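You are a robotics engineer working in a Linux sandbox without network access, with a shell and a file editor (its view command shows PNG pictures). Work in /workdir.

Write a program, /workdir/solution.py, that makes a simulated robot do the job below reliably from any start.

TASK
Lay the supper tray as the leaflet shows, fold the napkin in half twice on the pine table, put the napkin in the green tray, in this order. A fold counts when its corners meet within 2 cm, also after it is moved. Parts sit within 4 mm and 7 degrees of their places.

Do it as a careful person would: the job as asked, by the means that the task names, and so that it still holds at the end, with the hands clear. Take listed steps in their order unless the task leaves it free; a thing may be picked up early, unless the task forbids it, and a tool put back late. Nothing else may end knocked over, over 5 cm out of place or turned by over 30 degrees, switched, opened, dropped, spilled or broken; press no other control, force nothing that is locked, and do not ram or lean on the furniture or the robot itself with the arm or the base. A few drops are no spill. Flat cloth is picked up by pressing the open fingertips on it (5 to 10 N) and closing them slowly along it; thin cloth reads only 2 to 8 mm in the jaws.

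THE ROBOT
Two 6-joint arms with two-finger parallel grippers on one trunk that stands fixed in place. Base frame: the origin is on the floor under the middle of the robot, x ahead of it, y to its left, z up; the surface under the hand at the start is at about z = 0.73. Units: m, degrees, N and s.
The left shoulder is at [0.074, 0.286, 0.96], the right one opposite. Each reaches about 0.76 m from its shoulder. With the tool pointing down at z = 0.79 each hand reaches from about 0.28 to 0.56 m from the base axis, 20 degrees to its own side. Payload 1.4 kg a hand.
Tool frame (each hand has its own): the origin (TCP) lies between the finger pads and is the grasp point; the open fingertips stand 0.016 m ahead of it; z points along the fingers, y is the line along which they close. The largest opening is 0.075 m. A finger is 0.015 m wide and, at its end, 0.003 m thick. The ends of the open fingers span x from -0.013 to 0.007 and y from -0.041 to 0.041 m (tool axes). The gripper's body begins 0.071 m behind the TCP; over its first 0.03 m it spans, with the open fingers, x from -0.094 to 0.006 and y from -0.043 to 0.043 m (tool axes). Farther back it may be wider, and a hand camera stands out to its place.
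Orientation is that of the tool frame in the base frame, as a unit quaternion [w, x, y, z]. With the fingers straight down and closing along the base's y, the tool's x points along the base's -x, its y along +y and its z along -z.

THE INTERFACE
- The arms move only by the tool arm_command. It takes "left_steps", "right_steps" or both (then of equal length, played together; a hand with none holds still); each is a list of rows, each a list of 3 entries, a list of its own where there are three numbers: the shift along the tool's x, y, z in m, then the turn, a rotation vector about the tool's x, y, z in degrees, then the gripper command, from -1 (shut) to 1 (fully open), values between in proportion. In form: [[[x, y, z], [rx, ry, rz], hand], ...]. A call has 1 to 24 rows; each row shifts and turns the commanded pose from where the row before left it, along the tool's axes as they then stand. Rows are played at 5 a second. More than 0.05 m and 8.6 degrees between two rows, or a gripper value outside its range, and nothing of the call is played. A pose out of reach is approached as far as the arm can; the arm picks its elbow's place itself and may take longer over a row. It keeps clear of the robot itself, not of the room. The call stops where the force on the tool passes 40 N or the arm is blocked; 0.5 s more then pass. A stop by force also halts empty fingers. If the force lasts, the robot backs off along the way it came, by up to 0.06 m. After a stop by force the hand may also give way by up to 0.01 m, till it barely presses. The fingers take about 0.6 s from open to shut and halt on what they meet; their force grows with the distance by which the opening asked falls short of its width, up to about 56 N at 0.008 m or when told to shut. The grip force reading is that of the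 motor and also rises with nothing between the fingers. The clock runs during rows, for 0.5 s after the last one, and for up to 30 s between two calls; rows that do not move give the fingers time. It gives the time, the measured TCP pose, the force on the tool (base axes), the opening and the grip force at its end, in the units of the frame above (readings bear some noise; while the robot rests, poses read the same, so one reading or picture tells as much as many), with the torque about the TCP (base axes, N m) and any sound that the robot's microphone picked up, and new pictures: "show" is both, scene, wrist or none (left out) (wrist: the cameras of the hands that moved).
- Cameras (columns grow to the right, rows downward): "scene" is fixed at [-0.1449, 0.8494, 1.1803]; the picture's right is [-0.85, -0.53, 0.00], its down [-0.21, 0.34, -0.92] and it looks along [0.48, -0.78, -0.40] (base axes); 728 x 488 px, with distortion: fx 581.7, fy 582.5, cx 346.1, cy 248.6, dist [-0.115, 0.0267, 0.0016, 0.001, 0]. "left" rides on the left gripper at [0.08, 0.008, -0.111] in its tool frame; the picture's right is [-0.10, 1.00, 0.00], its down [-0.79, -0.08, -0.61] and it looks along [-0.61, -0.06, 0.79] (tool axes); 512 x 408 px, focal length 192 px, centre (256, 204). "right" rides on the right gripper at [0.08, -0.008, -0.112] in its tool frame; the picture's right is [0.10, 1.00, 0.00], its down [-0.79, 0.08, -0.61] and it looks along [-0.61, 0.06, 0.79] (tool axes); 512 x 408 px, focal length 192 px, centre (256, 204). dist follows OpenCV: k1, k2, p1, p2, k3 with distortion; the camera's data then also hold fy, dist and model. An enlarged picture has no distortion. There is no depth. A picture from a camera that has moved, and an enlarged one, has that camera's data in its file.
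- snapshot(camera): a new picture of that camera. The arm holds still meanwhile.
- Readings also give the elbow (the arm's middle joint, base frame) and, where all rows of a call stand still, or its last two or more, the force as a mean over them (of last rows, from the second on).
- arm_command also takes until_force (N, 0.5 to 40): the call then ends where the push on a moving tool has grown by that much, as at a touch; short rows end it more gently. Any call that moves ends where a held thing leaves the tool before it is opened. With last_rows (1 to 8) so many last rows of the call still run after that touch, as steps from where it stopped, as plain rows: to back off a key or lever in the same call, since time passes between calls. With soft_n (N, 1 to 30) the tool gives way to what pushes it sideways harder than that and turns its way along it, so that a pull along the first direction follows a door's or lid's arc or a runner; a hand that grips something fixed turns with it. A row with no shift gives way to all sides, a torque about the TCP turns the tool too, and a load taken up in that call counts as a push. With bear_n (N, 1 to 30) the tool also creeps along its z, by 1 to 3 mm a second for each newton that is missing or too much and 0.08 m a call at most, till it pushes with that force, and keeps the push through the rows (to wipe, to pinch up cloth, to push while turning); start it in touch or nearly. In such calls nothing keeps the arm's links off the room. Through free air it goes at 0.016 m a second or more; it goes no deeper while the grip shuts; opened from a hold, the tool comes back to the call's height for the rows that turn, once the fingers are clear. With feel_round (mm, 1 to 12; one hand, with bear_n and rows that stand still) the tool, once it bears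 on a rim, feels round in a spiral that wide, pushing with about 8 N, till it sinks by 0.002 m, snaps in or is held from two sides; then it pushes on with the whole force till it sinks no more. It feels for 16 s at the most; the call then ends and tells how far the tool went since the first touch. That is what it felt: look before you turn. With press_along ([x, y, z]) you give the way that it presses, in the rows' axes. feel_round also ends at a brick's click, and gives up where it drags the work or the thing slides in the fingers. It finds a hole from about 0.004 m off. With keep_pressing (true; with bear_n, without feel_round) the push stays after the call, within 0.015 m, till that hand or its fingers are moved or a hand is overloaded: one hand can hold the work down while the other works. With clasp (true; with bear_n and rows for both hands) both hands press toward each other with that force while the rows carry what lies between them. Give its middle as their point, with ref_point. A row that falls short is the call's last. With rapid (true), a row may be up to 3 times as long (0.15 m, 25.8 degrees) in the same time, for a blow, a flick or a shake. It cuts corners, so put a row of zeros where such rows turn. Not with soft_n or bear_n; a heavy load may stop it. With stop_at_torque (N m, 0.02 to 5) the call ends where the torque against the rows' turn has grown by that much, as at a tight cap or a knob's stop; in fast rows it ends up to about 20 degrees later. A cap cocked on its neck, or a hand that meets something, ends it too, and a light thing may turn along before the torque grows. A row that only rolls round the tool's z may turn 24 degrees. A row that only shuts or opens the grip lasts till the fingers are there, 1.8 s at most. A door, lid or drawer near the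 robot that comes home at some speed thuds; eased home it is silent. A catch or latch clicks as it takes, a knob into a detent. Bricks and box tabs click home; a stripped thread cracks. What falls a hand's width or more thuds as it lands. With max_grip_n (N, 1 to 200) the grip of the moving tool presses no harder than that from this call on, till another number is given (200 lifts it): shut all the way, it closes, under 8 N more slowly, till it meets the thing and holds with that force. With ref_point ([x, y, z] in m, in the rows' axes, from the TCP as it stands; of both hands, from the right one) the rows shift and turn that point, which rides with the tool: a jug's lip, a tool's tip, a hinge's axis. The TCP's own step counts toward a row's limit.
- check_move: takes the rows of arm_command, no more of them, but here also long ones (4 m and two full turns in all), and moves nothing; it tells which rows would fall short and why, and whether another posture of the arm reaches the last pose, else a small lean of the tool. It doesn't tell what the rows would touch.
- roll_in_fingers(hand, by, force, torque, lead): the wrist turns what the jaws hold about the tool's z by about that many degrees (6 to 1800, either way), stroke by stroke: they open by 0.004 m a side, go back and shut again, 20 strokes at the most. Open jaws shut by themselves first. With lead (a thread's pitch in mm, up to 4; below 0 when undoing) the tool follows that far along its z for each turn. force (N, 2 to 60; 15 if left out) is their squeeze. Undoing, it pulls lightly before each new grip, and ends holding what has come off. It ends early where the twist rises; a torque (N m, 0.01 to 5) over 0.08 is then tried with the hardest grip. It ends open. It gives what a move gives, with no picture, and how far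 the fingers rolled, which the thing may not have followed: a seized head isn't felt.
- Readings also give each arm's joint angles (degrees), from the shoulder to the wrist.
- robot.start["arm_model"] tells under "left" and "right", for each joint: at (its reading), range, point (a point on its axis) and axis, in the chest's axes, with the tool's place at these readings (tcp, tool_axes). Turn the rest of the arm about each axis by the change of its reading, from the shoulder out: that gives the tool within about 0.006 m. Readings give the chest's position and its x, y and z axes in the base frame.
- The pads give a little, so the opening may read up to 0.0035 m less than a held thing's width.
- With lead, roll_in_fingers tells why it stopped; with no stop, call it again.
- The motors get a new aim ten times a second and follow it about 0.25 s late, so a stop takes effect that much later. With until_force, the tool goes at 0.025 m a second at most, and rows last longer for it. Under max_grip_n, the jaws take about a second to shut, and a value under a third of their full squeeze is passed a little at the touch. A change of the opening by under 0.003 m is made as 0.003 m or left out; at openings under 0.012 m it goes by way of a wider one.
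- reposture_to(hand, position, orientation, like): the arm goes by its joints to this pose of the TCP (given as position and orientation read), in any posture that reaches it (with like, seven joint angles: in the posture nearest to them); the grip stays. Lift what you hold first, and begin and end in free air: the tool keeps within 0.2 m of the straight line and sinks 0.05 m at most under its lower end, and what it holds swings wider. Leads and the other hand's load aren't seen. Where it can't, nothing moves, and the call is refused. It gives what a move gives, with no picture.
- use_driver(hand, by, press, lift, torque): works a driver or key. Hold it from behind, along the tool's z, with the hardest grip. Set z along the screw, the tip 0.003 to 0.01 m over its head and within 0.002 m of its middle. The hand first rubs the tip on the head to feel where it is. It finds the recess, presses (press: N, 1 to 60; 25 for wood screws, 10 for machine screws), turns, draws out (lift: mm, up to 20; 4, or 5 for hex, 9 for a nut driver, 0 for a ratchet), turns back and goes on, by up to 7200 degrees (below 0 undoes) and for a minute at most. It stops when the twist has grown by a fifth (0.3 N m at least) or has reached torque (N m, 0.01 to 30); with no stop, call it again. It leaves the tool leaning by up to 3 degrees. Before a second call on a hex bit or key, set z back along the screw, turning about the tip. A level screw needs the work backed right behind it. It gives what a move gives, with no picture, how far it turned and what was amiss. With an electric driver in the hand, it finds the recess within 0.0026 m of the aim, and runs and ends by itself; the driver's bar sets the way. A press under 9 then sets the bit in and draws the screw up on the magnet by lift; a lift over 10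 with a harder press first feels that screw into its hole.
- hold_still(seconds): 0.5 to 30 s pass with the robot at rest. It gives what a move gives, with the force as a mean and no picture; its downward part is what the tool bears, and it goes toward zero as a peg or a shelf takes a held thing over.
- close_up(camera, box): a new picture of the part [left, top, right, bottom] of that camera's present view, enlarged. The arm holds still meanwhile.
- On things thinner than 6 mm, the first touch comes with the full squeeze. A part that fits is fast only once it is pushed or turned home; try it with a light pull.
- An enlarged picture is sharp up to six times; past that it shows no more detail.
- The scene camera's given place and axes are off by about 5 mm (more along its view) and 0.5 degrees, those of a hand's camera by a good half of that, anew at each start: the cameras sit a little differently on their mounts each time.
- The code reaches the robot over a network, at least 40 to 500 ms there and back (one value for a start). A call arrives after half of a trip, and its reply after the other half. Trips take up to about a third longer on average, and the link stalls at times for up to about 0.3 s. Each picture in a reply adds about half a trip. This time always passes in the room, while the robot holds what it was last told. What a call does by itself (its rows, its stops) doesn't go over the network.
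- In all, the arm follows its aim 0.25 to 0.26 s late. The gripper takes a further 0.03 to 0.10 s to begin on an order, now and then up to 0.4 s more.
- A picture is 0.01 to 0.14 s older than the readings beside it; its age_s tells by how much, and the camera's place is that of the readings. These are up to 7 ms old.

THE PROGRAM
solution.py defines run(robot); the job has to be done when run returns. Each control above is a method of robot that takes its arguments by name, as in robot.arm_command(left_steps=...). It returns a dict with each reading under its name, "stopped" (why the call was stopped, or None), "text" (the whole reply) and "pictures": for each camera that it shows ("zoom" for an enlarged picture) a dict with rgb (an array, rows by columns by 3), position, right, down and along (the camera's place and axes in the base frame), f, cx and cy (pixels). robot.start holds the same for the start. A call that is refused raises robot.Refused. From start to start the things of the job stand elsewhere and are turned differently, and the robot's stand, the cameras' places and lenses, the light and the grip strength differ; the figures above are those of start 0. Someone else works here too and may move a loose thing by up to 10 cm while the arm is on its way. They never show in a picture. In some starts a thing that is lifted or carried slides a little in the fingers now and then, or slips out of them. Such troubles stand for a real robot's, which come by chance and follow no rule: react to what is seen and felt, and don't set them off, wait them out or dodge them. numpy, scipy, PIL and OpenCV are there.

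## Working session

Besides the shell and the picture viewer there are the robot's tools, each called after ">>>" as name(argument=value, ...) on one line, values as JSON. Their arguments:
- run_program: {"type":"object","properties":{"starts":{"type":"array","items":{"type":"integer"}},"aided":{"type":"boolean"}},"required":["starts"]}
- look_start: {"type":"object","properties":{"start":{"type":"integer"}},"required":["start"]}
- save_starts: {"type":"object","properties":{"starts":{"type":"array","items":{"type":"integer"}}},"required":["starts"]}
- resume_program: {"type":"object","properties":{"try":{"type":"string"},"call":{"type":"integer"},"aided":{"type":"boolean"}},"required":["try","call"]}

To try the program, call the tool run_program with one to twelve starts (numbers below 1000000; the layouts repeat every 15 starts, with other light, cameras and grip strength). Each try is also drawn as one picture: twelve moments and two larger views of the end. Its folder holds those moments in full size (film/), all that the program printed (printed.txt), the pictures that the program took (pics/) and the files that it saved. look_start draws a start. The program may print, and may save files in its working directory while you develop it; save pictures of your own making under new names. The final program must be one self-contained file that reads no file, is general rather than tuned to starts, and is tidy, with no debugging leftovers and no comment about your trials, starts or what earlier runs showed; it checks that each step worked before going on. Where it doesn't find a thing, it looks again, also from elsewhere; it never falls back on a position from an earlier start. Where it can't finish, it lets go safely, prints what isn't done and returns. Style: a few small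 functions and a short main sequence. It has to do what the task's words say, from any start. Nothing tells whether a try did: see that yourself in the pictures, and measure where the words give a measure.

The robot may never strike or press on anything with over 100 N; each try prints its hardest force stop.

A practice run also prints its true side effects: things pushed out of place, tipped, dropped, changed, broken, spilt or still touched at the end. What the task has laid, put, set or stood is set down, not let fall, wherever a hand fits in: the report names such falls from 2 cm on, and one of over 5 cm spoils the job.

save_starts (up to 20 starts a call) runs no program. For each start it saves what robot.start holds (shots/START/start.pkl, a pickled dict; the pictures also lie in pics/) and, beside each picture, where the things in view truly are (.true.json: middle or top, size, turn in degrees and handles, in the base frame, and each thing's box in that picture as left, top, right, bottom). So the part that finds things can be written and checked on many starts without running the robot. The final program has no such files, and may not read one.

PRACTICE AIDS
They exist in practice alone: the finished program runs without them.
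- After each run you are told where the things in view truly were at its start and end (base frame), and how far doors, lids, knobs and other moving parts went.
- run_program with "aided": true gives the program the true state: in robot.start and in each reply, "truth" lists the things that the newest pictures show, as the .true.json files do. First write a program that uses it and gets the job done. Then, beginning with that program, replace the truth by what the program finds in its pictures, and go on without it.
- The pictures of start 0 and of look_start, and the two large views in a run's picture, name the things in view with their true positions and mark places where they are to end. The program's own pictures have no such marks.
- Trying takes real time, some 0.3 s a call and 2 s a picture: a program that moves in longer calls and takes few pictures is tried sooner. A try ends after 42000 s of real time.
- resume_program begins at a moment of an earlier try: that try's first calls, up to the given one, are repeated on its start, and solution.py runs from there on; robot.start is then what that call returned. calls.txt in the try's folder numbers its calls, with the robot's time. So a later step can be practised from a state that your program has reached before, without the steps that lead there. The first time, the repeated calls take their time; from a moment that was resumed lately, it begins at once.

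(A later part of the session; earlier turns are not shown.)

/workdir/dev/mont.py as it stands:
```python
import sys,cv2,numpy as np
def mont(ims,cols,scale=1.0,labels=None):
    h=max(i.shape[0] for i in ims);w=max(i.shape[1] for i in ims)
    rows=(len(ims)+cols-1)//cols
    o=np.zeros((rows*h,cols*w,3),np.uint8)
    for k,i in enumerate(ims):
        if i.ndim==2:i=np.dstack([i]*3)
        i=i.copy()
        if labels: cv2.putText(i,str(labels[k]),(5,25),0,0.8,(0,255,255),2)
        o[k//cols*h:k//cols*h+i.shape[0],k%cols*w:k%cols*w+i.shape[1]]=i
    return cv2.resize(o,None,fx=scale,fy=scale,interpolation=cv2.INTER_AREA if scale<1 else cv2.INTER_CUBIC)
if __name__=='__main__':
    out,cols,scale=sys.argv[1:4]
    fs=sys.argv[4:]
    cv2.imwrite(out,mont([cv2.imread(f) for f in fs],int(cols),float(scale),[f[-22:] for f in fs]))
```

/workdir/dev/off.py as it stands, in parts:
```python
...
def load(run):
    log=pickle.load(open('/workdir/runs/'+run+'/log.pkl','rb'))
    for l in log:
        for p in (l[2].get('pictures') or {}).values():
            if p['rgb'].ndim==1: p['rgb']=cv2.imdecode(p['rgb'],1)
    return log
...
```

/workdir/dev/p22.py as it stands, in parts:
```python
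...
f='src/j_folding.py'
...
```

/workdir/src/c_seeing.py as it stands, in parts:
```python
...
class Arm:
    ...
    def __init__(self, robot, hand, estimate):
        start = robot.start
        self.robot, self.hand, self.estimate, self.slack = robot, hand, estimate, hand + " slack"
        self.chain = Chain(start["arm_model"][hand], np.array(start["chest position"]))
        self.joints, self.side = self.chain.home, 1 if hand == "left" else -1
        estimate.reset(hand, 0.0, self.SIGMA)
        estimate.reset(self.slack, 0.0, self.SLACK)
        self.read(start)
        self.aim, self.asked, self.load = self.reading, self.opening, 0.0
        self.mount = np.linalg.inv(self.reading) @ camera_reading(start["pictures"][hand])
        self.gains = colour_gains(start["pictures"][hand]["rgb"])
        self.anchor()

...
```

>>> run_program(starts=[699,700,701,702,703,704,705,706,707,708,709,710])

```text
start 699: the program ran to its end; ended at 600 s after 402 calls; force stops 0; side effects: none; picture: runs/132_start699/film.png
truly, at the start (base frame, m): rice bowl middle [0.616, -0.17, 0.757], turned 131.0 degrees; relish dish middle [0.693, -0.307, 0.743], turned 80.0 degrees; tea cup middle [0.561, -0.358, 0.759], turned -165.0 degrees; long chopstick middle [0.319, 0.01, 0.747], turned 93.0 degrees; long chopstick middle [0.357, 0.012, 0.747], turned 93.0 degrees; napkin middle [0.54, 0.046, 0.732], its own corners [[0.688, -0.137, 0.731], [0.719, 0.184, 0.731], [0.404, 0.191, 0.768], [0.368, -0.093, 0.734]], 100% lying open; pine table top [0.648, -0.01, 0.73], turned 90.0 degrees; basket top [0.452, 0.296, 0.735], turned -90.0 degrees; chopstick stand middle [0.338, 0.011, 0.736], turned -87.0 degrees; supper tray middle [0.383, -0.285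, 0.742], turned -90.0 degrees; green tray middle [0.452, 0.296, 0.745], turned -90.0 degrees
truly, at the end (base frame, m): rice bowl middle [0.407, -0.207, 0.762], turned 134.0 degrees; relish dish middle [0.414, -0.303, 0.748], turned 171.0 degrees; tea cup middle [0.413, -0.379, 0.764], turned -165.0 degrees; long chopstick middle [0.322, -0.285, 0.753], turned 89.0 degrees; long chopstick middle [0.334, -0.285, 0.753], turned 89.0 degrees; napkin middle [0.577, -0.19, 0.733], its own corners [[0.658, -0.256, 0.731], [0.669, -0.264, 0.732], [0.668, -0.254, 0.734], [0.652, -0.248, 0.731]], 28% lying open; pine table top [0.648, -0.01, 0.73], turned 90.0 degrees; basket top [0.452, 0.296, 0.735], turned -90.0 degrees; supper tray middle [0.383, -0.285, 0.742], turned -90.0 degrees; chopstick stand middle [0.338, 0.011, 0.736], turned -87.0 degrees; supper tray leaflet middle [0.89, -0.057, 0.863], turned -94.0 degrees; green tray middle [0.452, 0.296, 0.745], turned -90.0 degrees
Trying again: a pose is out of reach
Trying again: a pose is out of reach
Trying again: a pose is out of reach
Not done: putting the napkin in the green tray (a stroke was stopped: left hand out of reach, approached as far as the arm can)

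start 700: the program ran to its end; ended at 423 s after 320 calls; force stops 0; side effects: none; picture: runs/132_start700/film.png
truly, at the start (base frame, m): rice bowl middle [0.601, -0.277, 0.757], turned 127.0 degrees; relish dish middle [0.548, -0.458, 0.743], turned 118.0 degrees; tea cup middle [0.65, -0.457, 0.759], turned 7.0 degrees; long chopstick middle [0.338, -0.083, 0.747], turned 94.0 degrees; long chopstick middle [0.376, -0.081, 0.747], turned 94.0 degrees; napkin middle [0.521, -0.045, 0.735], its own corners [[0.669, -0.226, 0.731], [0.697, 0.096, 0.731], [0.384, 0.123, 0.751], [0.356, -0.188, 0.741]], 100% lying open; pine table top [0.648, -0.11, 0.73], turned 90.0 degrees; basket top [0.413, 0.197, 0.735], turned -92.0 degrees; chopstick stand middle [0.357, -0.082, 0.736], turned -86.0 degrees; supper tray middle [0.383, -0.385, 0.742], turned -90.0 degrees; green tray middle [0.413, 0.197, 0.745], turned -92.0 degrees
truly, at the end (base frame, m): rice bowl middle [0.405, -0.307, 0.762], turned 131.0 degrees; relish dish middle [0.412, -0.403, 0.748], turned 103.0 degrees; tea cup middle [0.414, -0.479, 0.764], turned 8.0 degrees; long chopstick middle [0.319, -0.385, 0.753], turned 90.0 degrees; long chopstick middle [0.331, -0.385, 0.753], turned 90.0 degrees; napkin middle [0.404, 0.221, 0.742], its own corners [[0.466, 0.137, 0.736], [0.475, 0.136, 0.737], [0.474, 0.14, 0.738], [0.454, 0.145, 0.736]], 26% lying open; pine table top [0.648, -0.11, 0.73], turned 90.0 degrees; basket top [0.413, 0.197, 0.735], turned -92.0 degrees; chopstick stand middle [0.357, -0.082, 0.736], turned -86.0 degrees; green tray middle [0.413, 0.197, 0.745], turned -92.0 degrees; supper tray middle [0.383, -0.385, 0.742], turned -90.0 degrees

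start 701: the program ran to its end; ended at 416 s after 303 calls; force stops 0; side effects: none; picture: runs/132_start701/film.png
truly, at the start (base frame, m): rice bowl middle [0.57, -0.18, 0.757], turned -69.0 degrees; relish dish middle [0.514, -0.416, 0.743], turned 4.0 degrees; tea cup middle [0.516, -0.33, 0.759], turned -162.0 degrees; long chopstick middle [0.223, 0.01, 0.747], turned 101.0 degrees; long chopstick middle [0.26, 0.017, 0.747], turned 101.0 degrees; napkin middle [0.452, 0.048, 0.73], its own corners [[0.608, -0.129, 0.731], [0.627, 0.193, 0.731], [0.305, 0.218, 0.731], [0.286, -0.104, 0.731]], 100% lying open; pine table top [0.548, -0.01, 0.73], turned 90.0 degrees; basket top [0.296, 0.334, 0.735], turned -92.0 degrees; supper tray middle [0.283, -0.285, 0.742], turned -90.0 degrees; chopstick stand middle [0.242, 0.013, 0.736], turned -79.0 degrees; green tray middle [0.296, 0.334, 0.745], turned -92.0 degrees
truly, at the end (base frame, m): rice bowl middle [0.306, -0.208, 0.762], turned -66.0 degrees; relish dish middle [0.313, -0.303, 0.748], turned -56.0 degrees; tea cup middle [0.312, -0.378, 0.764], turned -167.0 degrees; long chopstick middle [0.222, -0.285, 0.753], turned 90.0 degrees; long chopstick middle [0.232, -0.285, 0.753], turned 90.0 degrees; napkin middle [0.288, 0.338, 0.738], its own corners [[0.364, 0.252, 0.736], [0.356, 0.254, 0.738], [0.354, 0.261, 0.739], [0.358, 0.26, 0.736]], 27% lying open; pine table top [0.548, -0.01, 0.73], turned 90.0 degrees; basket top [0.296, 0.334, 0.735], turned -92.0 degrees; chopstick stand middle [0.242, 0.013, 0.736], turned -79.0 degrees; green tray middle [0.296, 0.334, 0.745], turned -92.0 degrees; supper tray middle [0.283, -0.285, 0.742], turned -90.0 degrees

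start 702: the program ran to its end; ended at 426 s after 331 calls; force stops 0; side effects: none; picture: runs/132_start702/film.png
truly, at the start (base frame, m): rice bowl middle [0.494, -0.279, 0.757], turned 98.0 degrees; relish dish middle [0.625, -0.34, 0.743], turned -23.0 degrees; tea cup middle [0.429, -0.463, 0.759], turned -127.0 degrees; long chopstick middle [0.204, -0.093, 0.747], turned 101.0 degrees; long chopstick middle [0.241, -0.086, 0.747], turned 101.0 degrees; napkin middle [0.46, -0.045, 0.733], its own corners [[0.608, -0.227, 0.731], [0.638, 0.094, 0.731], [0.33, 0.125, 0.761], [0.288, -0.188, 0.731]], 100% lying open; pine table top [0.548, -0.11, 0.73], turned 90.0 degrees; basket top [0.413, 0.203, 0.735], turned -70.0 degrees; supper tray middle [0.283, -0.385, 0.742], turned -90.0 degrees; chopstick stand middle [0.222, -0.09, 0.736], turned -79.0 degrees; green tray middle [0.413, 0.203, 0.745], turned -70.0 degrees
truly, at the end (base frame, m): rice bowl middle [0.306, -0.307, 0.762], turned 98.0 degrees; relish dish middle [0.313, -0.403, 0.748], turned -83.0 degrees; tea cup middle [0.313, -0.478, 0.764], turned -127.0 degrees; long chopstick middle [0.223, -0.386, 0.753], turned 90.0 degrees; long chopstick middle [0.233, -0.385, 0.753], turned 90.0 degrees; napkin middle [0.406, 0.205, 0.739], its own corners [[0.507, 0.158, 0.736], [0.51, 0.165, 0.737], [0.506, 0.171, 0.738], [0.5, 0.163, 0.736]], 28% lying open; pine table top [0.548, -0.11, 0.73], turned 90.0 degrees; basket top [0.413, 0.203, 0.735], turned -70.0 degrees; supper tray middle [0.283, -0.385, 0.742], turned -90.0 degrees; chopstick stand middle [0.222, -0.09, 0.736], turned -79.0 degrees; green tray middle [0.413, 0.203, 0.745], turned -70.0 degrees
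Trying the first fold again: its middle line was missed

start 703: the program ran to its end; ended at 391 s after 351 calls; force stops 0; side effects: none; picture: runs/132_start703/film.png
truly, at the start (base frame, m): rice bowl middle [0.527, -0.175, 0.757], turned 95.0 degrees; relish dish middle [0.569, -0.304, 0.743], turned 71.0 degrees; tea cup middle [0.519, -0.417, 0.759], turned -30.0 degrees; long chopstick middle [0.225, 0.083, 0.747], turned 114.0 degrees; long chopstick middle [0.26, 0.098, 0.747], turned 114.0 degrees; napkin middle [0.453, 0.034, 0.731], its own corners [[0.646, -0.102, 0.731], [0.589, 0.216, 0.731], [0.271, 0.164, 0.731], [0.328, -0.147, 0.741]], 100% lying open; pine table top [0.548, -0.01, 0.73], turned 90.0 degrees; basket top [0.353, 0.321, 0.735], turned -91.0 degrees; chopstick stand middle [0.242, 0.091, 0.736], turned -66.0 degrees; supper tray middle [0.283, -0.285, 0.742], turned -90.0 degrees; green tray middle [0.353, 0.321, 0.745], turned -91.0 degrees
truly, at the end (base frame, m): rice bowl middle [0.304, -0.208, 0.762], turned 97.0 degrees; relish dish middle [0.313, -0.303, 0.748], turned 88.0 degrees; tea cup middle [0.313, -0.379, 0.764], turned -30.0 degrees; long chopstick middle [0.221, -0.285, 0.753], turned 90.0 degrees; long chopstick middle [0.232, -0.285, 0.753], turned 91.0 degrees; napkin middle [0.351, 0.328, 0.739], its own corners [[0.43, 0.249, 0.736], [0.437, 0.255, 0.738], [0.433, 0.263, 0.739], [0.426, 0.259, 0.736]], 27% lying open; pine table top [0.548, -0.01, 0.73], turned 90.0 degrees; basket top [0.353, 0.321, 0.735], turned -91.0 degrees; chopstick stand middle [0.242, 0.091, 0.736], turned -66.0 degrees; supper tray middle [0.283, -0.285, 0.742], turned -90.0 degrees; green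 tray middle [0.353, 0.321, 0.745], turned -91.0 degrees
Trying the tea cup again: the tea cup is no longer there

start 704: the program ran to its end; ended at 391 s after 296 calls; force stops 0; side effects: none; picture: runs/132_start704/film.png
truly, at the start (base frame, m): rice bowl middle [0.632, -0.486, 0.757], turned 58.0 degrees; relish dish middle [0.623, -0.267, 0.743], turned 57.0 degrees; tea cup middle [0.487, -0.494, 0.759], turned -146.0 degrees; long chopstick middle [0.266, -0.039, 0.747], turned 115.0 degrees; long chopstick middle [0.301, -0.023, 0.747], turned 115.0 degrees; napkin middle [0.518, -0.054, 0.731], its own corners [[0.684, -0.222, 0.731], [0.684, 0.1, 0.731], [0.365, 0.099, 0.753], [0.362, -0.216, 0.731]], 100% lying open; pine table top [0.598, -0.11, 0.73], turned 90.0 degrees; basket top [0.373, 0.207, 0.735], turned -82.0 degrees; chopstick stand middle [0.284, -0.031, 0.736], turned -65.0 degrees; supper tray middle [0.333, -0.385, 0.742], turned -90.0 degrees; green tray middle [0.373, 0.207, 0.745], turned -82.0 degrees
truly, at the end (base frame, m): rice bowl middle [0.356, -0.307, 0.762], turned 60.0 degrees; relish dish middle [0.363, -0.402, 0.748], turned -17.0 degrees; tea cup middle [0.362, -0.477, 0.764], turned -131.0 degrees; long chopstick middle [0.272, -0.387, 0.753], turned 90.0 degrees; long chopstick middle [0.282, -0.387, 0.753], turned 90.0 degrees; napkin middle [0.369, 0.216, 0.738], its own corners [[0.458, 0.145, 0.736], [0.46, 0.15, 0.737], [0.455, 0.16, 0.739], [0.454, 0.154, 0.736]], 27% lying open; pine table top [0.598, -0.11, 0.73], turned 90.0 degrees; basket top [0.373, 0.207, 0.735], turned -82.0 degrees; chopstick stand middle [0.284, -0.031, 0.736], turned -65.0 degrees; supper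 tray middle [0.333, -0.385, 0.742], turned -90.0 degrees; green tray middle [0.373, 0.207, 0.745], turned -82.0 degrees

start 705: the program ran to its end; ended at 379 s after 287 calls; force stops 0; side effects: none; picture: runs/132_start705/film.png
truly, at the start (base frame, m): rice bowl middle [0.555, -0.229, 0.757], turned 175.0 degrees; relish dish middle [0.62, -0.396, 0.743], turned 120.0 degrees; tea cup middle [0.498, -0.352, 0.759], turned 41.0 degrees; long chopstick middle [0.271, 0.068, 0.747], turned 75.0 degrees; long chopstick middle [0.308, 0.058, 0.747], turned 75.0 degrees; napkin middle [0.53, 0.02, 0.73], its own corners [[0.693, -0.151, 0.731], [0.698, 0.172, 0.731], [0.376, 0.184, 0.731], [0.37, -0.138, 0.731]], 100% lying open; pine table top [0.598, -0.01, 0.73], turned 90.0 degrees; basket top [0.486, 0.309, 0.735], turned -77.0 degrees; chopstick stand middle [0.29, 0.063, 0.736], turned -105.0 degrees; supper tray middle [0.333, -0.285, 0.742], turned -90.0 degrees; green tray middle [0.486, 0.309, 0.745], turned -77.0 degrees
truly, at the end (base frame, m): rice bowl middle [0.355, -0.207, 0.762], turned 174.0 degrees; relish dish middle [0.361, -0.302, 0.748], turned -165.0 degrees; tea cup middle [0.364, -0.379, 0.764], turned 41.0 degrees; long chopstick middle [0.282, -0.286, 0.753], turned 90.0 degrees; long chopstick middle [0.271, -0.285, 0.753], turned 90.0 degrees; napkin middle [0.477, 0.329, 0.739], its own corners [[0.575, 0.276, 0.737], [0.574, 0.278, 0.738], [0.569, 0.287, 0.739], [0.572, 0.283, 0.736]], 26% lying open; pine table top [0.598, -0.01, 0.73], turned 90.0 degrees; basket top [0.486, 0.309, 0.735], turned -77.0 degrees; chopstick stand middle [0.29, 0.063, 0.736], turned -105.0 degrees; supper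 tray middle [0.333, -0.285, 0.742], turned -90.0 degrees; green tray middle [0.486, 0.309, 0.745], turned -77.0 degrees

start 706: the program ran to its end; ended at 411 s after 292 calls; force stops 0; side effects: none; picture: runs/132_start706/film.png
truly, at the start (base frame, m): rice bowl middle [0.477, -0.196, 0.757], turned 130.0 degrees; relish dish middle [0.606, -0.365, 0.743], turned -120.0 degrees; tea cup middle [0.466, -0.363, 0.759], turned 29.0 degrees; long chopstick middle [0.221, 0.05, 0.747], turned 74.0 degrees; long chopstick middle [0.257, 0.04, 0.747], turned 74.0 degrees; napkin middle [0.42, 0.042, 0.734], its own corners [[0.575, -0.134, 0.731], [0.593, 0.187, 0.731], [0.283, 0.211, 0.759], [0.253, -0.107, 0.731]], 100% lying open; pine table top [0.548, -0.01, 0.73], turned 90.0 degrees; basket top [0.294, 0.297, 0.735], turned -102.0 degrees; chopstick stand middle [0.239, 0.045, 0.736], turned -106.0 degrees; supper tray middle [0.283, -0.285, 0.742], turned -90.0 degrees; green tray middle [0.294, 0.297, 0.745], turned -102.0 degrees
truly, at the end (base frame, m): rice bowl middle [0.306, -0.207, 0.762], turned 132.0 degrees; relish dish middle [0.313, -0.302, 0.748], turned -165.0 degrees; tea cup middle [0.313, -0.378, 0.764], turned 30.0 degrees; long chopstick middle [0.223, -0.286, 0.753], turned 90.0 degrees; long chopstick middle [0.233, -0.286, 0.753], turned 90.0 degrees; napkin middle [0.291, 0.298, 0.738], its own corners [[0.356, 0.205, 0.736], [0.354, 0.208, 0.737], [0.356, 0.218, 0.739], [0.355, 0.216, 0.736]], 27% lying open; pine table top [0.548, -0.01, 0.73], turned 90.0 degrees; basket top [0.294, 0.297, 0.735], turned -102.0 degrees; chopstick stand middle [0.239, 0.045, 0.736], turned -106.0 degrees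; green tray middle [0.294, 0.297, 0.745], turned -102.0 degrees; supper tray middle [0.283, -0.285, 0.742], turned -90.0 degrees

start 707: the program ran to its end; ended at 592 s after 388 calls; force stops 0; side effects: none; picture: runs/132_start707/film.png
truly, at the start (base frame, m): rice bowl middle [0.527, -0.211, 0.757], turned 98.0 degrees; relish dish middle [0.48, -0.416, 0.743], turned 88.0 degrees; tea cup middle [0.563, -0.382, 0.759], turned 96.0 degrees; long chopstick middle [0.27, -0.046, 0.747], turned 100.0 degrees; long chopstick middle [0.308, -0.04, 0.747], turned 100.0 degrees; napkin middle [0.457, 0.002, 0.736], its own corners [[0.628, -0.159, 0.731], [0.611, 0.164, 0.732], [0.297, 0.149, 0.75], [0.314, -0.163, 0.755]], 98% lying open; pine table top [0.598, -0.06, 0.73], turned 90.0 degrees; basket top [0.368, 0.228, 0.735], turned -87.0 degrees; supper tray middle [0.333, -0.335, 0.742], turned -90.0 degrees; chopstick stand middle [0.289, -0.043, 0.736], turned -80.0 degrees; green tray middle [0.368, 0.228, 0.745], turned -87.0 degrees
truly, at the end (base frame, m): rice bowl middle [0.355, -0.257, 0.762], turned 100.0 degrees; relish dish middle [0.363, -0.351, 0.748], turned 88.0 degrees; tea cup middle [0.363, -0.43, 0.764], turned 97.0 degrees; long chopstick middle [0.272, -0.336, 0.753], turned 90.0 degrees; long chopstick middle [0.283, -0.336, 0.753], turned 90.0 degrees; napkin middle [0.365, 0.255, 0.738], its own corners [[0.44, 0.188, 0.736], [0.461, 0.176, 0.736], [0.463, 0.199, 0.738], [0.426, 0.19, 0.736]], 30% lying open; pine table top [0.598, -0.06, 0.73], turned 90.0 degrees; basket top [0.366, 0.251, 0.735], turned -87.0 degrees; green tray middle [0.366, 0.251, 0.745], turned -87.0 degrees; chopstick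 stand middle [0.289, -0.043, 0.736], turned -80.0 degrees; supper tray middle [0.333, -0.335, 0.742], turned -90.0 degrees
Trying the first fold again: its middle line was missed
Trying again: a stroke was stopped: left hand out of reach, approached as far as the arm can

start 708: the program ran to its end; ended at 444 s after 283 calls; force stops 0; side effects: none; picture: runs/132_start708/film.png
truly, at the start (base frame, m): rice bowl middle [0.502, -0.192, 0.757], turned 67.0 degrees; relish dish middle [0.44, -0.312, 0.743], turned 60.0 degrees; tea cup middle [0.56, -0.415, 0.759], turned -74.0 degrees; long chopstick middle [0.233, 0.084, 0.747], turned 101.0 degrees; long chopstick middle [0.271, 0.092, 0.747], turned 101.0 degrees; napkin middle [0.417, 0.042, 0.732], its own corners [[0.544, -0.157, 0.731], [0.61, 0.159, 0.731], [0.3, 0.223, 0.751], [0.233, -0.076, 0.731]], 100% lying open; pine table top [0.548, -0.01, 0.73], turned 90.0 degrees; basket top [0.363, 0.327, 0.735], turned -92.0 degrees; supper tray middle [0.283, -0.285, 0.742], turned -90.0 degrees; chopstick stand middle [0.252, 0.088, 0.736], turned -79.0 degrees; green tray middle [0.363, 0.327, 0.745], turned -92.0 degrees
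truly, at the end (base frame, m): rice bowl middle [0.306, -0.208, 0.762], turned 68.0 degrees; relish dish middle [0.314, -0.302, 0.748], turned 61.0 degrees; tea cup middle [0.313, -0.378, 0.764], turned -73.0 degrees; long chopstick middle [0.22, -0.286, 0.753], turned 90.0 degrees; long chopstick middle [0.232, -0.285, 0.753], turned 90.0 degrees; napkin middle [0.364, 0.327, 0.738], its own corners [[0.443, 0.244, 0.736], [0.444, 0.249, 0.737], [0.441, 0.26, 0.739], [0.438, 0.257, 0.736]], 27% lying open; pine table top [0.548, -0.01, 0.73], turned 90.0 degrees; basket top [0.363, 0.327, 0.735], turned -92.0 degrees; chopstick stand middle [0.252, 0.088, 0.736], turned -79.0 degrees; supper tray middle [0.283, -0.285, 0.742], turned -90.0 degrees; green tray middle [0.363, 0.327, 0.745], turned -92.0 degrees

start 709: the program ran to its end; ended at 871 s after 463 calls; force stops 0; side effects: none; picture: runs/132_start709/film.png
truly, at the start (base frame, m): rice bowl middle [0.593, -0.245, 0.757], turned -170.0 degrees; relish dish middle [0.555, -0.375, 0.743], turned 107.0 degrees; tea cup middle [0.656, -0.368, 0.759], turned 129.0 degrees; long chopstick middle [0.318, -0.061, 0.747], turned 112.0 degrees; long chopstick middle [0.354, -0.047, 0.747], turned 112.0 degrees; napkin middle [0.572, -0.002, 0.731], its own corners [[0.726, -0.18, 0.731], [0.748, 0.142, 0.731], [0.426, 0.169, 0.735], [0.405, -0.153, 0.731]], 100% lying open; pine table top [0.648, -0.06, 0.73], turned 90.0 degrees; basket top [0.424, 0.273, 0.735], turned -80.0 degrees; supper tray middle [0.383, -0.335, 0.742], turned -90.0 degrees; chopstick stand middle [0.336, -0.054, 0.736], turned -68.0 degrees; green tray middle [0.424, 0.273, 0.745], turned -80.0 degrees
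truly, at the end (base frame, m): rice bowl middle [0.406, -0.257, 0.762], turned -168.0 degrees; relish dish middle [0.411, -0.353, 0.748], turned 109.0 degrees; tea cup middle [0.412, -0.429, 0.764], turned 121.0 degrees; long chopstick middle [0.323, -0.336, 0.753], turned 89.0 degrees; long chopstick middle [0.333, -0.335, 0.753], turned 90.0 degrees; napkin middle [0.55, -0.229, 0.736], its own corners [[0.636, -0.289, 0.732], [0.632, -0.312, 0.731], [0.626, -0.303, 0.741], [0.628, -0.284, 0.731]], 26% lying open; pine table top [0.648, -0.06, 0.73], turned 90.0 degrees; basket top [0.426, 0.269, 0.735], turned -79.0 degrees; supper tray middle [0.383, -0.335, 0.742], turned -90.0 degrees; chopstick stand middle [0.336, -0.054, 0.736], turned -68.0 degrees; supper tray leaflet middle [0.882, -0.099, 0.863], turned -101.0 degrees; green tray middle [0.426, 0.269, 0.745], turned -79.0 degrees
Trying again: the fingers do not get hold of the fold
Trying again: the fingers do not get hold of the fold
Trying again: the fold is not where it was seen
Not done: putting the napkin in the green tray (a pose is out of reach)

start 710: the program ran to its end; ended at 578 s after 344 calls; force stops 0; side effects: none; picture: runs/132_start710/film.png
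truly, at the start (base frame, m): rice bowl middle [0.551, -0.182, 0.757], turned -3.0 degrees; relish dish middle [0.693, -0.255, 0.743], turned -23.0 degrees; tea cup middle [0.689, -0.398, 0.759], turned 164.0 degrees; long chopstick middle [0.317, 0.026, 0.747], turned 75.0 degrees; long chopstick middle [0.354, 0.016, 0.747], turned 75.0 degrees; napkin middle [0.565, 0.021, 0.73], its own corners [[0.734, -0.143, 0.731], [0.727, 0.179, 0.731], [0.404, 0.177, 0.731], [0.412, -0.144, 0.731]], 100% lying open; pine table top [0.648, -0.01, 0.73], turned 90.0 degrees; basket top [0.406, 0.296, 0.735], turned -75.0 degrees; supper tray middle [0.383, -0.285, 0.742], turned -90.0 degrees; chopstick stand middle [0.335, 0.021, 0.736], turned -105.0 degrees; green tray middle [0.406, 0.296, 0.745], turned -75.0 degrees
truly, at the end (base frame, m): rice bowl middle [0.403, -0.207, 0.762], turned -1.0 degrees; relish dish middle [0.415, -0.302, 0.748], turned 35.0 degrees; tea cup middle [0.413, -0.38, 0.764], turned 149.0 degrees; long chopstick middle [0.331, -0.284, 0.753], turned 90.0 degrees; long chopstick middle [0.322, -0.285, 0.753], turned 90.0 degrees; napkin middle [0.403, 0.308, 0.738], its own corners [[0.498, 0.247, 0.737], [0.501, 0.254, 0.738], [0.496, 0.267, 0.739], [0.494, 0.255, 0.736]], 27% lying open; pine table top [0.648, -0.01, 0.73], turned 90.0 degrees; basket top [0.406, 0.296, 0.735], turned -75.0 degrees; chopstick stand middle [0.335, 0.021, 0.736], turned -105.0 degrees; green tray middle [0.406, 0.296, 0.745], turned -75.0 degrees; supper tray middle [0.383, -0.285, 0.742], turned -90.0 degrees
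Trying the relish dish again: the relish dish is no longer there
Trying the first fold again: its middle line was missed
Trying the first fold again: its middle line was missed
```

```bash
cd /workdir; head -c 1500 runs/132_start699/calls.txt; echo; echo ...; tail -110 runs/132_start699/calls.txt | cut -c1-170; ls runs/132_start699/pics | tail -30 | tr '\n' ' '; cat dev/lastp.py
```

```text
1 4.0 s arm_command
2 8.7 s arm_command
3 13.8 s arm_command
4 19.1 s arm_command
5 23.6 s arm_command
6 28.1 s arm_command
7 28.3 s check_move
8 30.7 s arm_command
9 30.8 s snapshot
10 31.1 s close_up
11 31.3 s close_up
12 31.5 s close_up
13 33.0 s arm_command
14 35.5 s check_move
15 35.6 s check_move
16 35.8 s check_move
17 39.6 s arm_command
18 39.7 s snapshot
19 39.9 s close_up
20 41.4 s arm_command
21 41.5 s close_up
22 43.0 s arm_command
23 44.0 s arm_command
24 46.5 s arm_command
25 46.6 s check_move
26 48.0 s arm_command
27 51.0 s arm_command
28 51.1 s snapshot
29 51.3 s close_up
30 52.6 s arm_command
31 53.6 s arm_command
32 53.7 s snapshot
33 53.9 s close_up
34 54.8 s arm_command
35 55.6 s arm_command
36 56.4 s arm_command
37 57.4 s arm_command
38 58.6 s arm_command
39 60.8 s arm_command
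40 60.9 s snapshot
41 61.1 s close_up
42 62.6 s arm_command
43 63.9 s check_move
44 64.0 s check_move
45 64.1 s check_move
46 68.5 s arm_command
47 68.6 s snapshot
48 69.0 s close_up
49 70.5 s arm_command
50 70.5 s close_up
51 71.8 s arm_command
52 72.9 s arm_command
53 75.0 s arm_command
54 75.1 s check_move
55 75.2 s check_move
56 76.4 s arm_command
57 80.3 s arm_command
58 80.4 s snapshot
59 80.6 s close_up
60 82.1 s arm_command
61 83.1 s arm_command
62 83.2 s snapshot
63 83.4 s close_up
64 84.4 s arm_command
65 85.2 s arm_command
66 86.0 s arm_command
67 86.8 s arm_command
68 87.8 s arm_command
69 90.0 s arm_command
70 90.1 s snapshot
71 90.3 s close_up
72 91.4 s arm_command
73 
...
293 406.2 s arm_command
294 407.3 s arm_command
295 408.2 s arm_command
296 410.0 s arm_command
297 411.6 s arm_command
298 412.8 s arm_command
299 413.7 s arm_command
300 415.5 s arm_command
301 417.1 s arm_command
302 418.2 s arm_command
303 419.1 s arm_command
304 420.9 s arm_command
305 422.6 s arm_command
306 424.7 s arm_command
307 425.8 s arm_command
308 427.6 s arm_command
309 430.3 s arm_command
310 431.9 s arm_command
311 435.5 s arm_command
312 439.4 s arm_command
313 440.6 s arm_command
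314 442.4 s arm_command
315 444.2 s arm_command
316 446.5 s arm_command
317 447.9 s arm_command
318 449.1 s arm_command
319 450.9 s arm_command
320 452.0 s arm_command
321 453.8 s arm_command
322 455.7 s arm_command
323 457.9 s arm_command
324 459.1 s arm_command
325 460.3 s arm_command
326 462.1 s arm_command
327 463.3 s arm_command
328 465.2 s arm_command
329 467.0 s arm_command
330 470.3 s arm_command
331 474.3 s arm_command
332 475.5 s arm_command
333 476.4 s arm_command
334 478.3 s arm_command
335 480.0 s arm_command
336 481.2 s arm_command
337 482.0 s arm_command
338 483.9 s arm_command
339 485.5 s arm_command
340 486.5 s arm_command
341 487.4 s arm_command
342 489.2 s arm_command
343 490.9 s arm_command
344 494.5 s arm_command
345 498.6 s arm_command
346 499.8 s arm_command
347 501.6 s arm_command
348 503.5 s arm_command
349 506.0 s arm_command
350 507.4 s arm_command
351 508.4 s arm_command
352 510.2 s arm_command
353 511.3 s arm_command
354 513.2 s arm_command
355 515.3 s arm_command
356 517.5 s arm_command
357 519.0 s arm_command
358 520.2 s arm_command
359 522.0 s arm_command
360 523.1 s arm_command
361 524.9 s arm_command
362 526.7 s arm_command
363 530.0 s arm_command
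364 534.0 s arm_command
365 535.2 s arm_command
366 536.1 s arm_command
367 538.0 s arm_command
368 539.7 s arm_command
369 540.9 s arm_command
370 541.7 s arm_command
371 543.6 s arm_command
372 545.2 s arm_command
373 546.2 s arm_command
374 547.0 s arm_command
375 548.9 s arm_command
376 550.5 s arm_command
377 552.6 s arm_command
378 553.7 s arm_command
379 555.6 s arm_command
380 558.3 s arm_command
381 560.0 s arm_command
382 563.6 s arm_command
383 567.5 s arm_command
384 568.6 s arm_command
385 570.4 s arm_command
386 572.2 s arm_command
387 574.4 s arm_command
388 576.7 s arm_command
389 578.0 s arm_command
390 579.9 s arm_command
391 581.0 s arm_command
392 582.8 s arm_command
393 584.8 s arm_command
394 587.1 s arm_command
395 588.5 s arm_command
396 589.7 s arm_command
397 591.7 s arm_command
398 592.9 s arm_command
399 594.7 s arm_command
400 596.6 s arm_command
401 598.4 s arm_command
402 600.2 s arm_command
360_left.json 360_left.png 368_left.json 368_left.png 372_left.json 372_left.png 372_right.json 372_right.png 373_right.json 373_right.png 388_left.json 388_left.png 396_left.json 396_left.png 403_left.json 403_left.png 407_left.json 407_left.png 407_right.json 407_right.png 409_right.json 409_right.png 422_right.json 422_right.png 429_left.json 429_left.png 436_left.json 436_left.png 444_left.json 444_left.png """lastp.py cols scale RUN_START:from:to[:cam] - montage of a run's own pictures, counted from the end"""
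import sys,glob,cv2
from mont import mont
ims=[];lab=[]
for a in sys.argv[3:]:
    run,lo,hi,*cam=a.split(':'); fs=sorted(glob.glob('/workdir/runs/%s/pics/*.png'%run.replace('_','_start')))
    fs=[f for f in fs if not cam or cam[0] in f.split('_')[-1]]
    for f in fs[-int(lo):len(fs)-int(hi)]:
        im=cv2.imread(f); s=min(512/im.shape[1],408/im.shape[0]); ims.append(cv2.resize(im,None,fx=s,fy=s)); lab.append(run[4:]+' '+f.split('/')[-1][:5])
cv2.imwrite('/workdir/dev/m1.jpg',mont(ims,int(sys.argv[1]),float(sys.argv[2]),lab))
```

View /workdir/runs/132_start699/film.png

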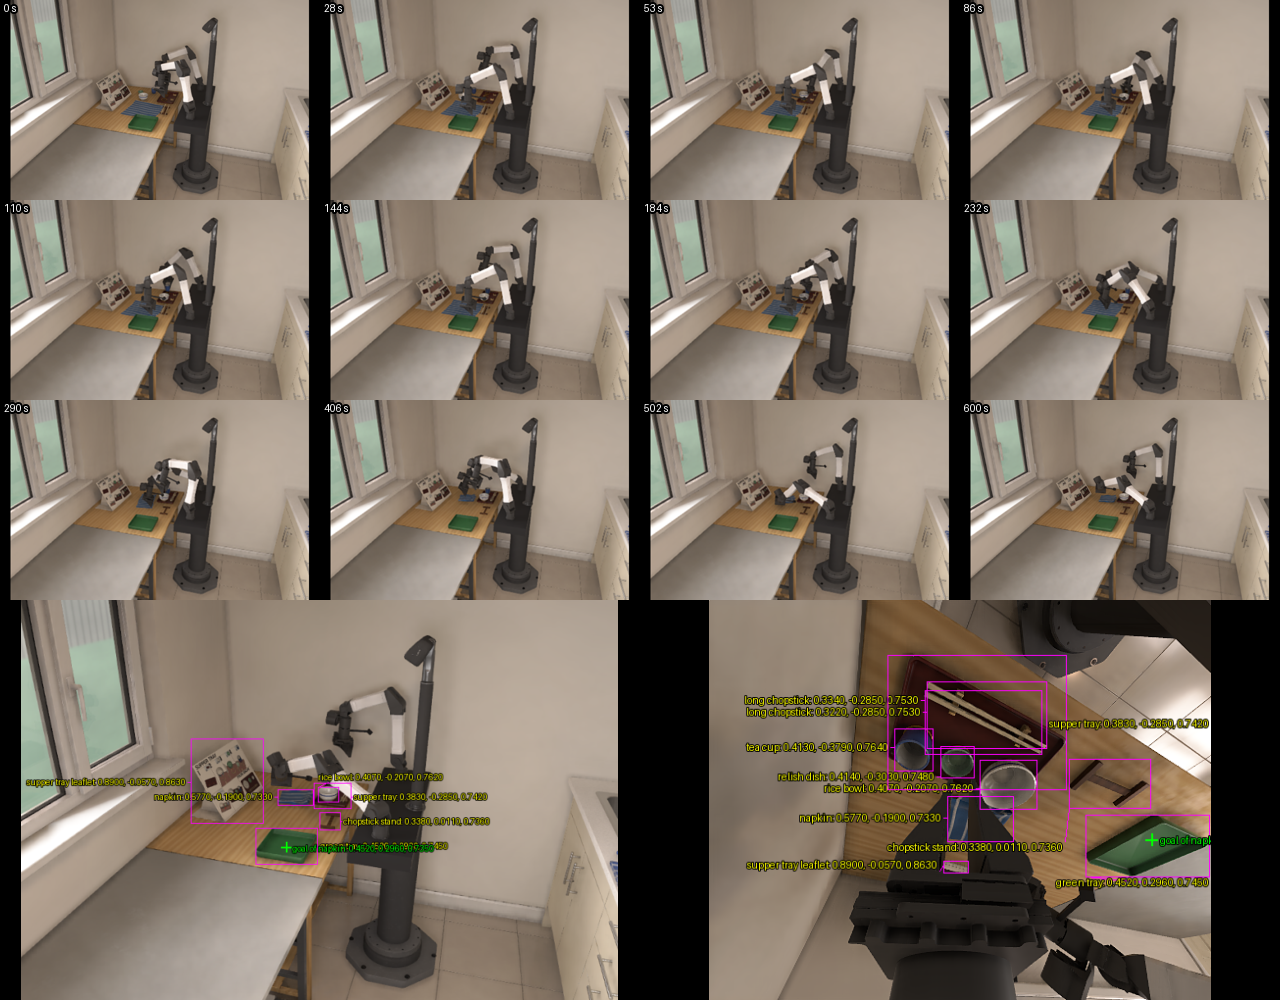

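```bash
cd /workdir/dev; python3 lastp.py 5 0.62 132_699:12:2:left 132_709:17:7:left; ls ../runs/132_start709/pics | grep png | tail -32 | tr '\n' ' '
```

```text
318_right.png 323_right.png 329_right.png 336_right.png 342_right.png 355_left.png 355_right.png 356_right.png 370_right.png 376_left.png 384_left.png 391_left.png 400_left.png 400_right.png 401_right.png 416_right.png 422_left.png 430_left.png 437_left.png 445_left.png 445_right.png 446_right.png 460_right.png 466_left.png 474_left.png 481_left.png 483_left.png 483_right.png 484_right.png 499_left.png 506_left.png 514_left.png 
```

View /workdir/dev/m1.jpg

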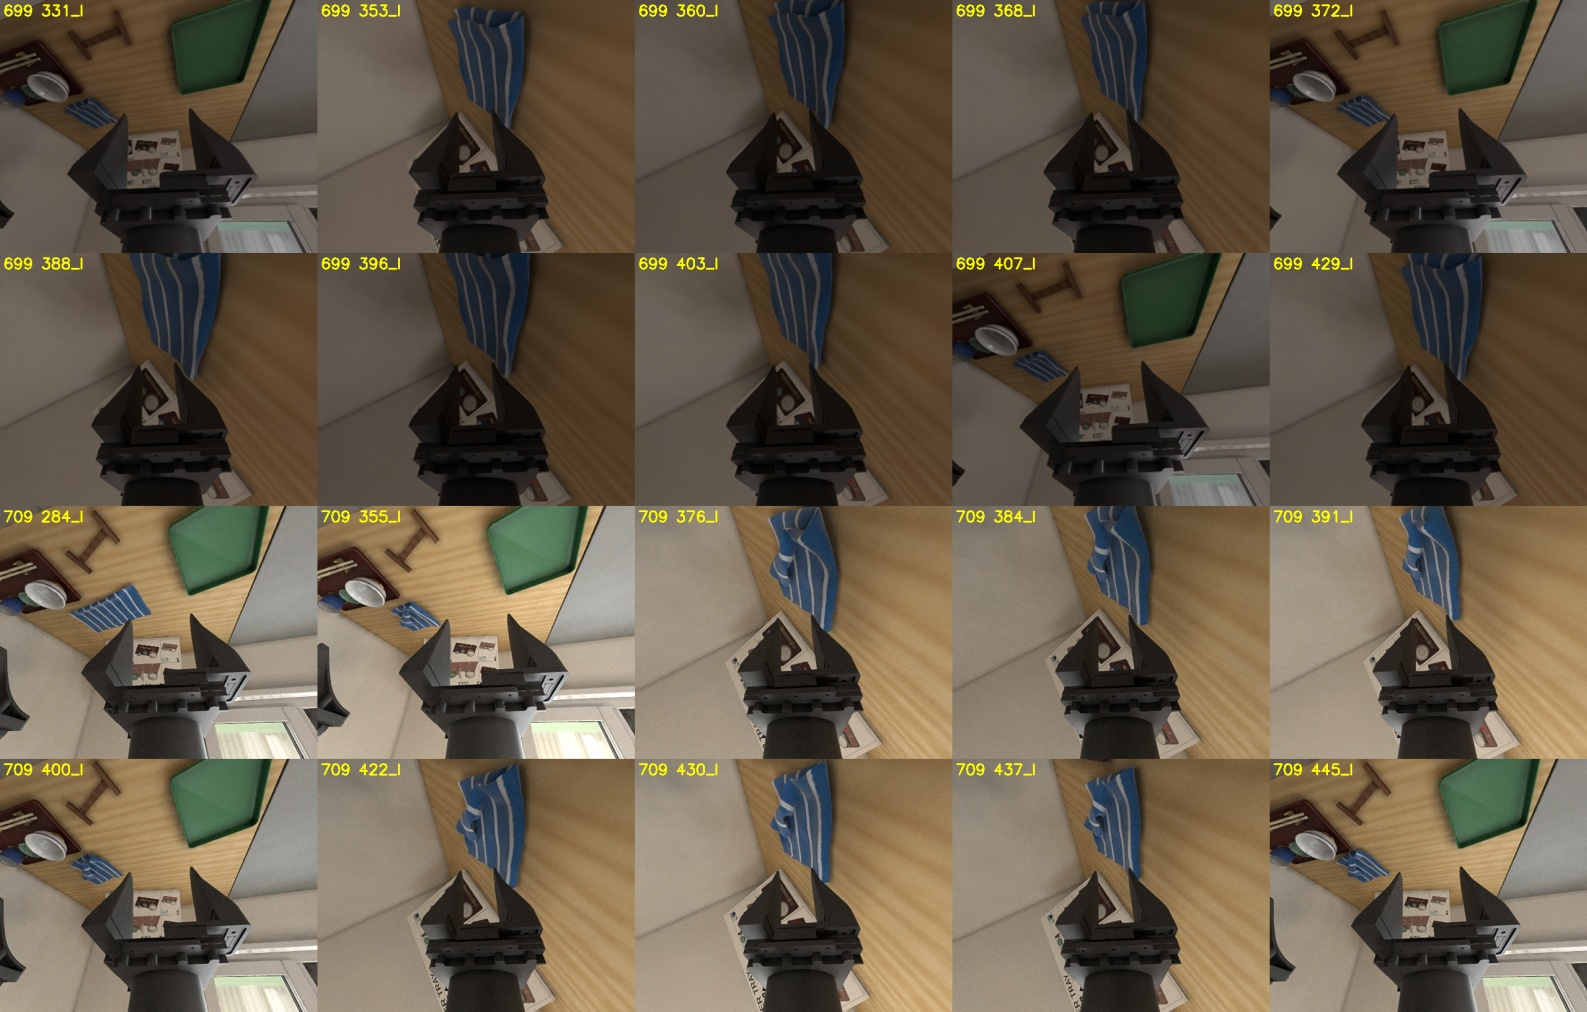

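```bash
cd /workdir/dev; for s in 700 707 699; do ls ../runs/132_start$s/pics | grep png | grep right | tail -18 | tr '\n' ' '; echo; done; python3 lastp.py 5 0.62 132_700:11:1:right 132_707:14:4:right
```

```text
211_right.png 221_right.png 227_right.png 228_right.png 234_right.png 235_right.png 242_right.png 248_right.png 250_right.png 269_right.png 280_right.png 281_right.png 285_right.png 292_right.png 300_right.png 301_right.png 315_right.png 359_right.png 
253_right.png 255_right.png 261_right.png 267_right.png 270_right.png 288_right.png 309_right.png 311_right.png 315_right.png 322_right.png 329_right.png 335_right.png 348_right.png 349_right.png 363_right.png 390_right.png 391_right.png 435_right.png 
242_right.png 248_right.png 250_right.png 269_right.png 276_right.png 278_right.png 282_right.png 290_right.png 291_right.png 305_right.png 331_right.png 332_right.png 346_right.png 372_right.png 373_right.png 407_right.png 409_right.png 422_right.png 
```

View /workdir/dev/m1.jpg

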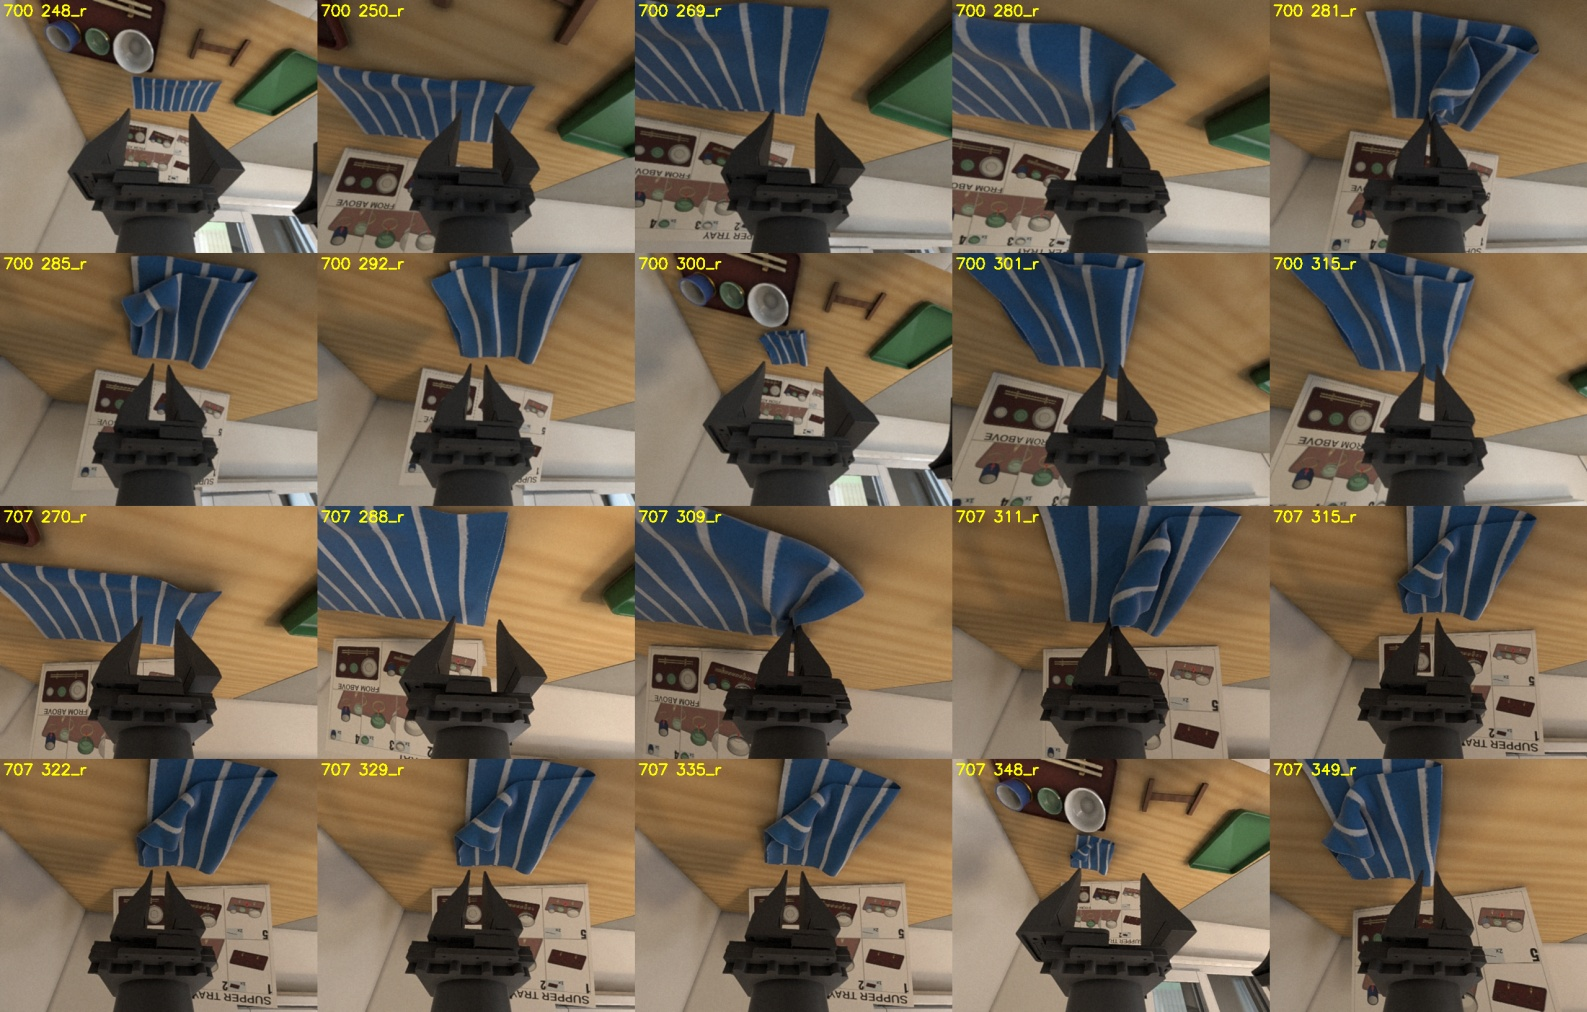

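```bash
cd /workdir/dev; cat > carry.py <<'E'
"""carry.py cols scale RUN_START... - the right hand's pictures of the second fold: before the scoop, held, carried, landed"""
import sys,glob,cv2,json,numpy as np
from mont import mont
ims=[];lab=[]
for a in sys.argv[3:]:
    fs=sorted(glob.glob('/workdir/runs/%s/pics/*_right.png'%a.replace('_','_start')))
    J=[json.load(open(f[:-3]+'json')) for f in fs]; P=np.array([j['position'] for j in J])
    k=[i for i in range(len(fs)-3,2,-1) if P[i-1,1]-P[i,1]>0.17 and P[i-1,2]<0.87 and P[i,2]<0.93 and P[i,0]>0.3][0]
    for i in (k-1,k,k+1):
        ims.append(cv2.imread(fs[i])[:260,60:452]); lab.append(a[4:]+' L%d '%(int(a[4:])%15)+fs[i].split('/')[-1][:3])
    print(a,np.round(P[k-1:k+2],3).tolist(),np.round(J[k-1]['along'],2))
cv2.imwrite('/workdir/dev/m1.jpg',mont(ims,int(sys.argv[1]),float(sys.argv[2]),lab))
E
python3 carry.py 6 0.68 132_{699..710}
```

```text
132_699 [[0.43, -0.029, 0.817], [0.469, -0.244, 0.863], [0.479, -0.274, 0.908]] [ 0.89  0.14 -0.44]
132_700 [[0.42, -0.055, 0.827], [0.465, -0.257, 0.872], [0.464, -0.278, 0.915]] [ 0.82  0.18 -0.54]
132_701 [[0.351, -0.015, 0.829], [0.351, -0.225, 0.87], [0.352, -0.257, 0.914]] [ 0.82 -0.02 -0.57]
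132_702 [[0.338, -0.004, 0.829], [0.344, -0.217, 0.866], [0.342, -0.251, 0.908]] [ 0.86  0.03 -0.52]
132_703 [[0.351, -0.008, 0.83], [0.352, -0.219, 0.867], [0.355, -0.253, 0.911]] [ 0.85  0.06 -0.53]
132_704 [[0.383, -0.027, 0.829], [0.403, -0.235, 0.865], [0.4, -0.27, 0.909]] [ 0.83  0.15 -0.53]
132_705 [[0.387, -0.026, 0.83], [0.408, -0.232, 0.867], [0.41, -0.266, 0.914]] [ 0.84  0.08 -0.54]
132_706 [[0.356, -0.011, 0.831], [0.351, -0.22, 0.868], [0.353, -0.255, 0.91]] [ 0.83  0.03 -0.56]
132_707 [[0.41, -0.035, 0.828], [0.431, -0.231, 0.867], [0.419, -0.265, 0.911]] [ 0.85  0.1  -0.51]
132_708 [[0.356, -0.008, 0.832], [0.352, -0.22, 0.867], [0.351, -0.254, 0.91]] [ 0.84  0.02 -0.54]
132_709 [[0.432, -0.019, 0.827], [0.468, -0.24, 0.865], [0.47, -0.272, 0.91]] [ 0.88  0.2  -0.44]
132_710 [[0.428, -0.041, 0.827], [0.469, -0.247, 0.868], [0.477, -0.28, 0.909]] [ 0.86  0.13 -0.49]
```

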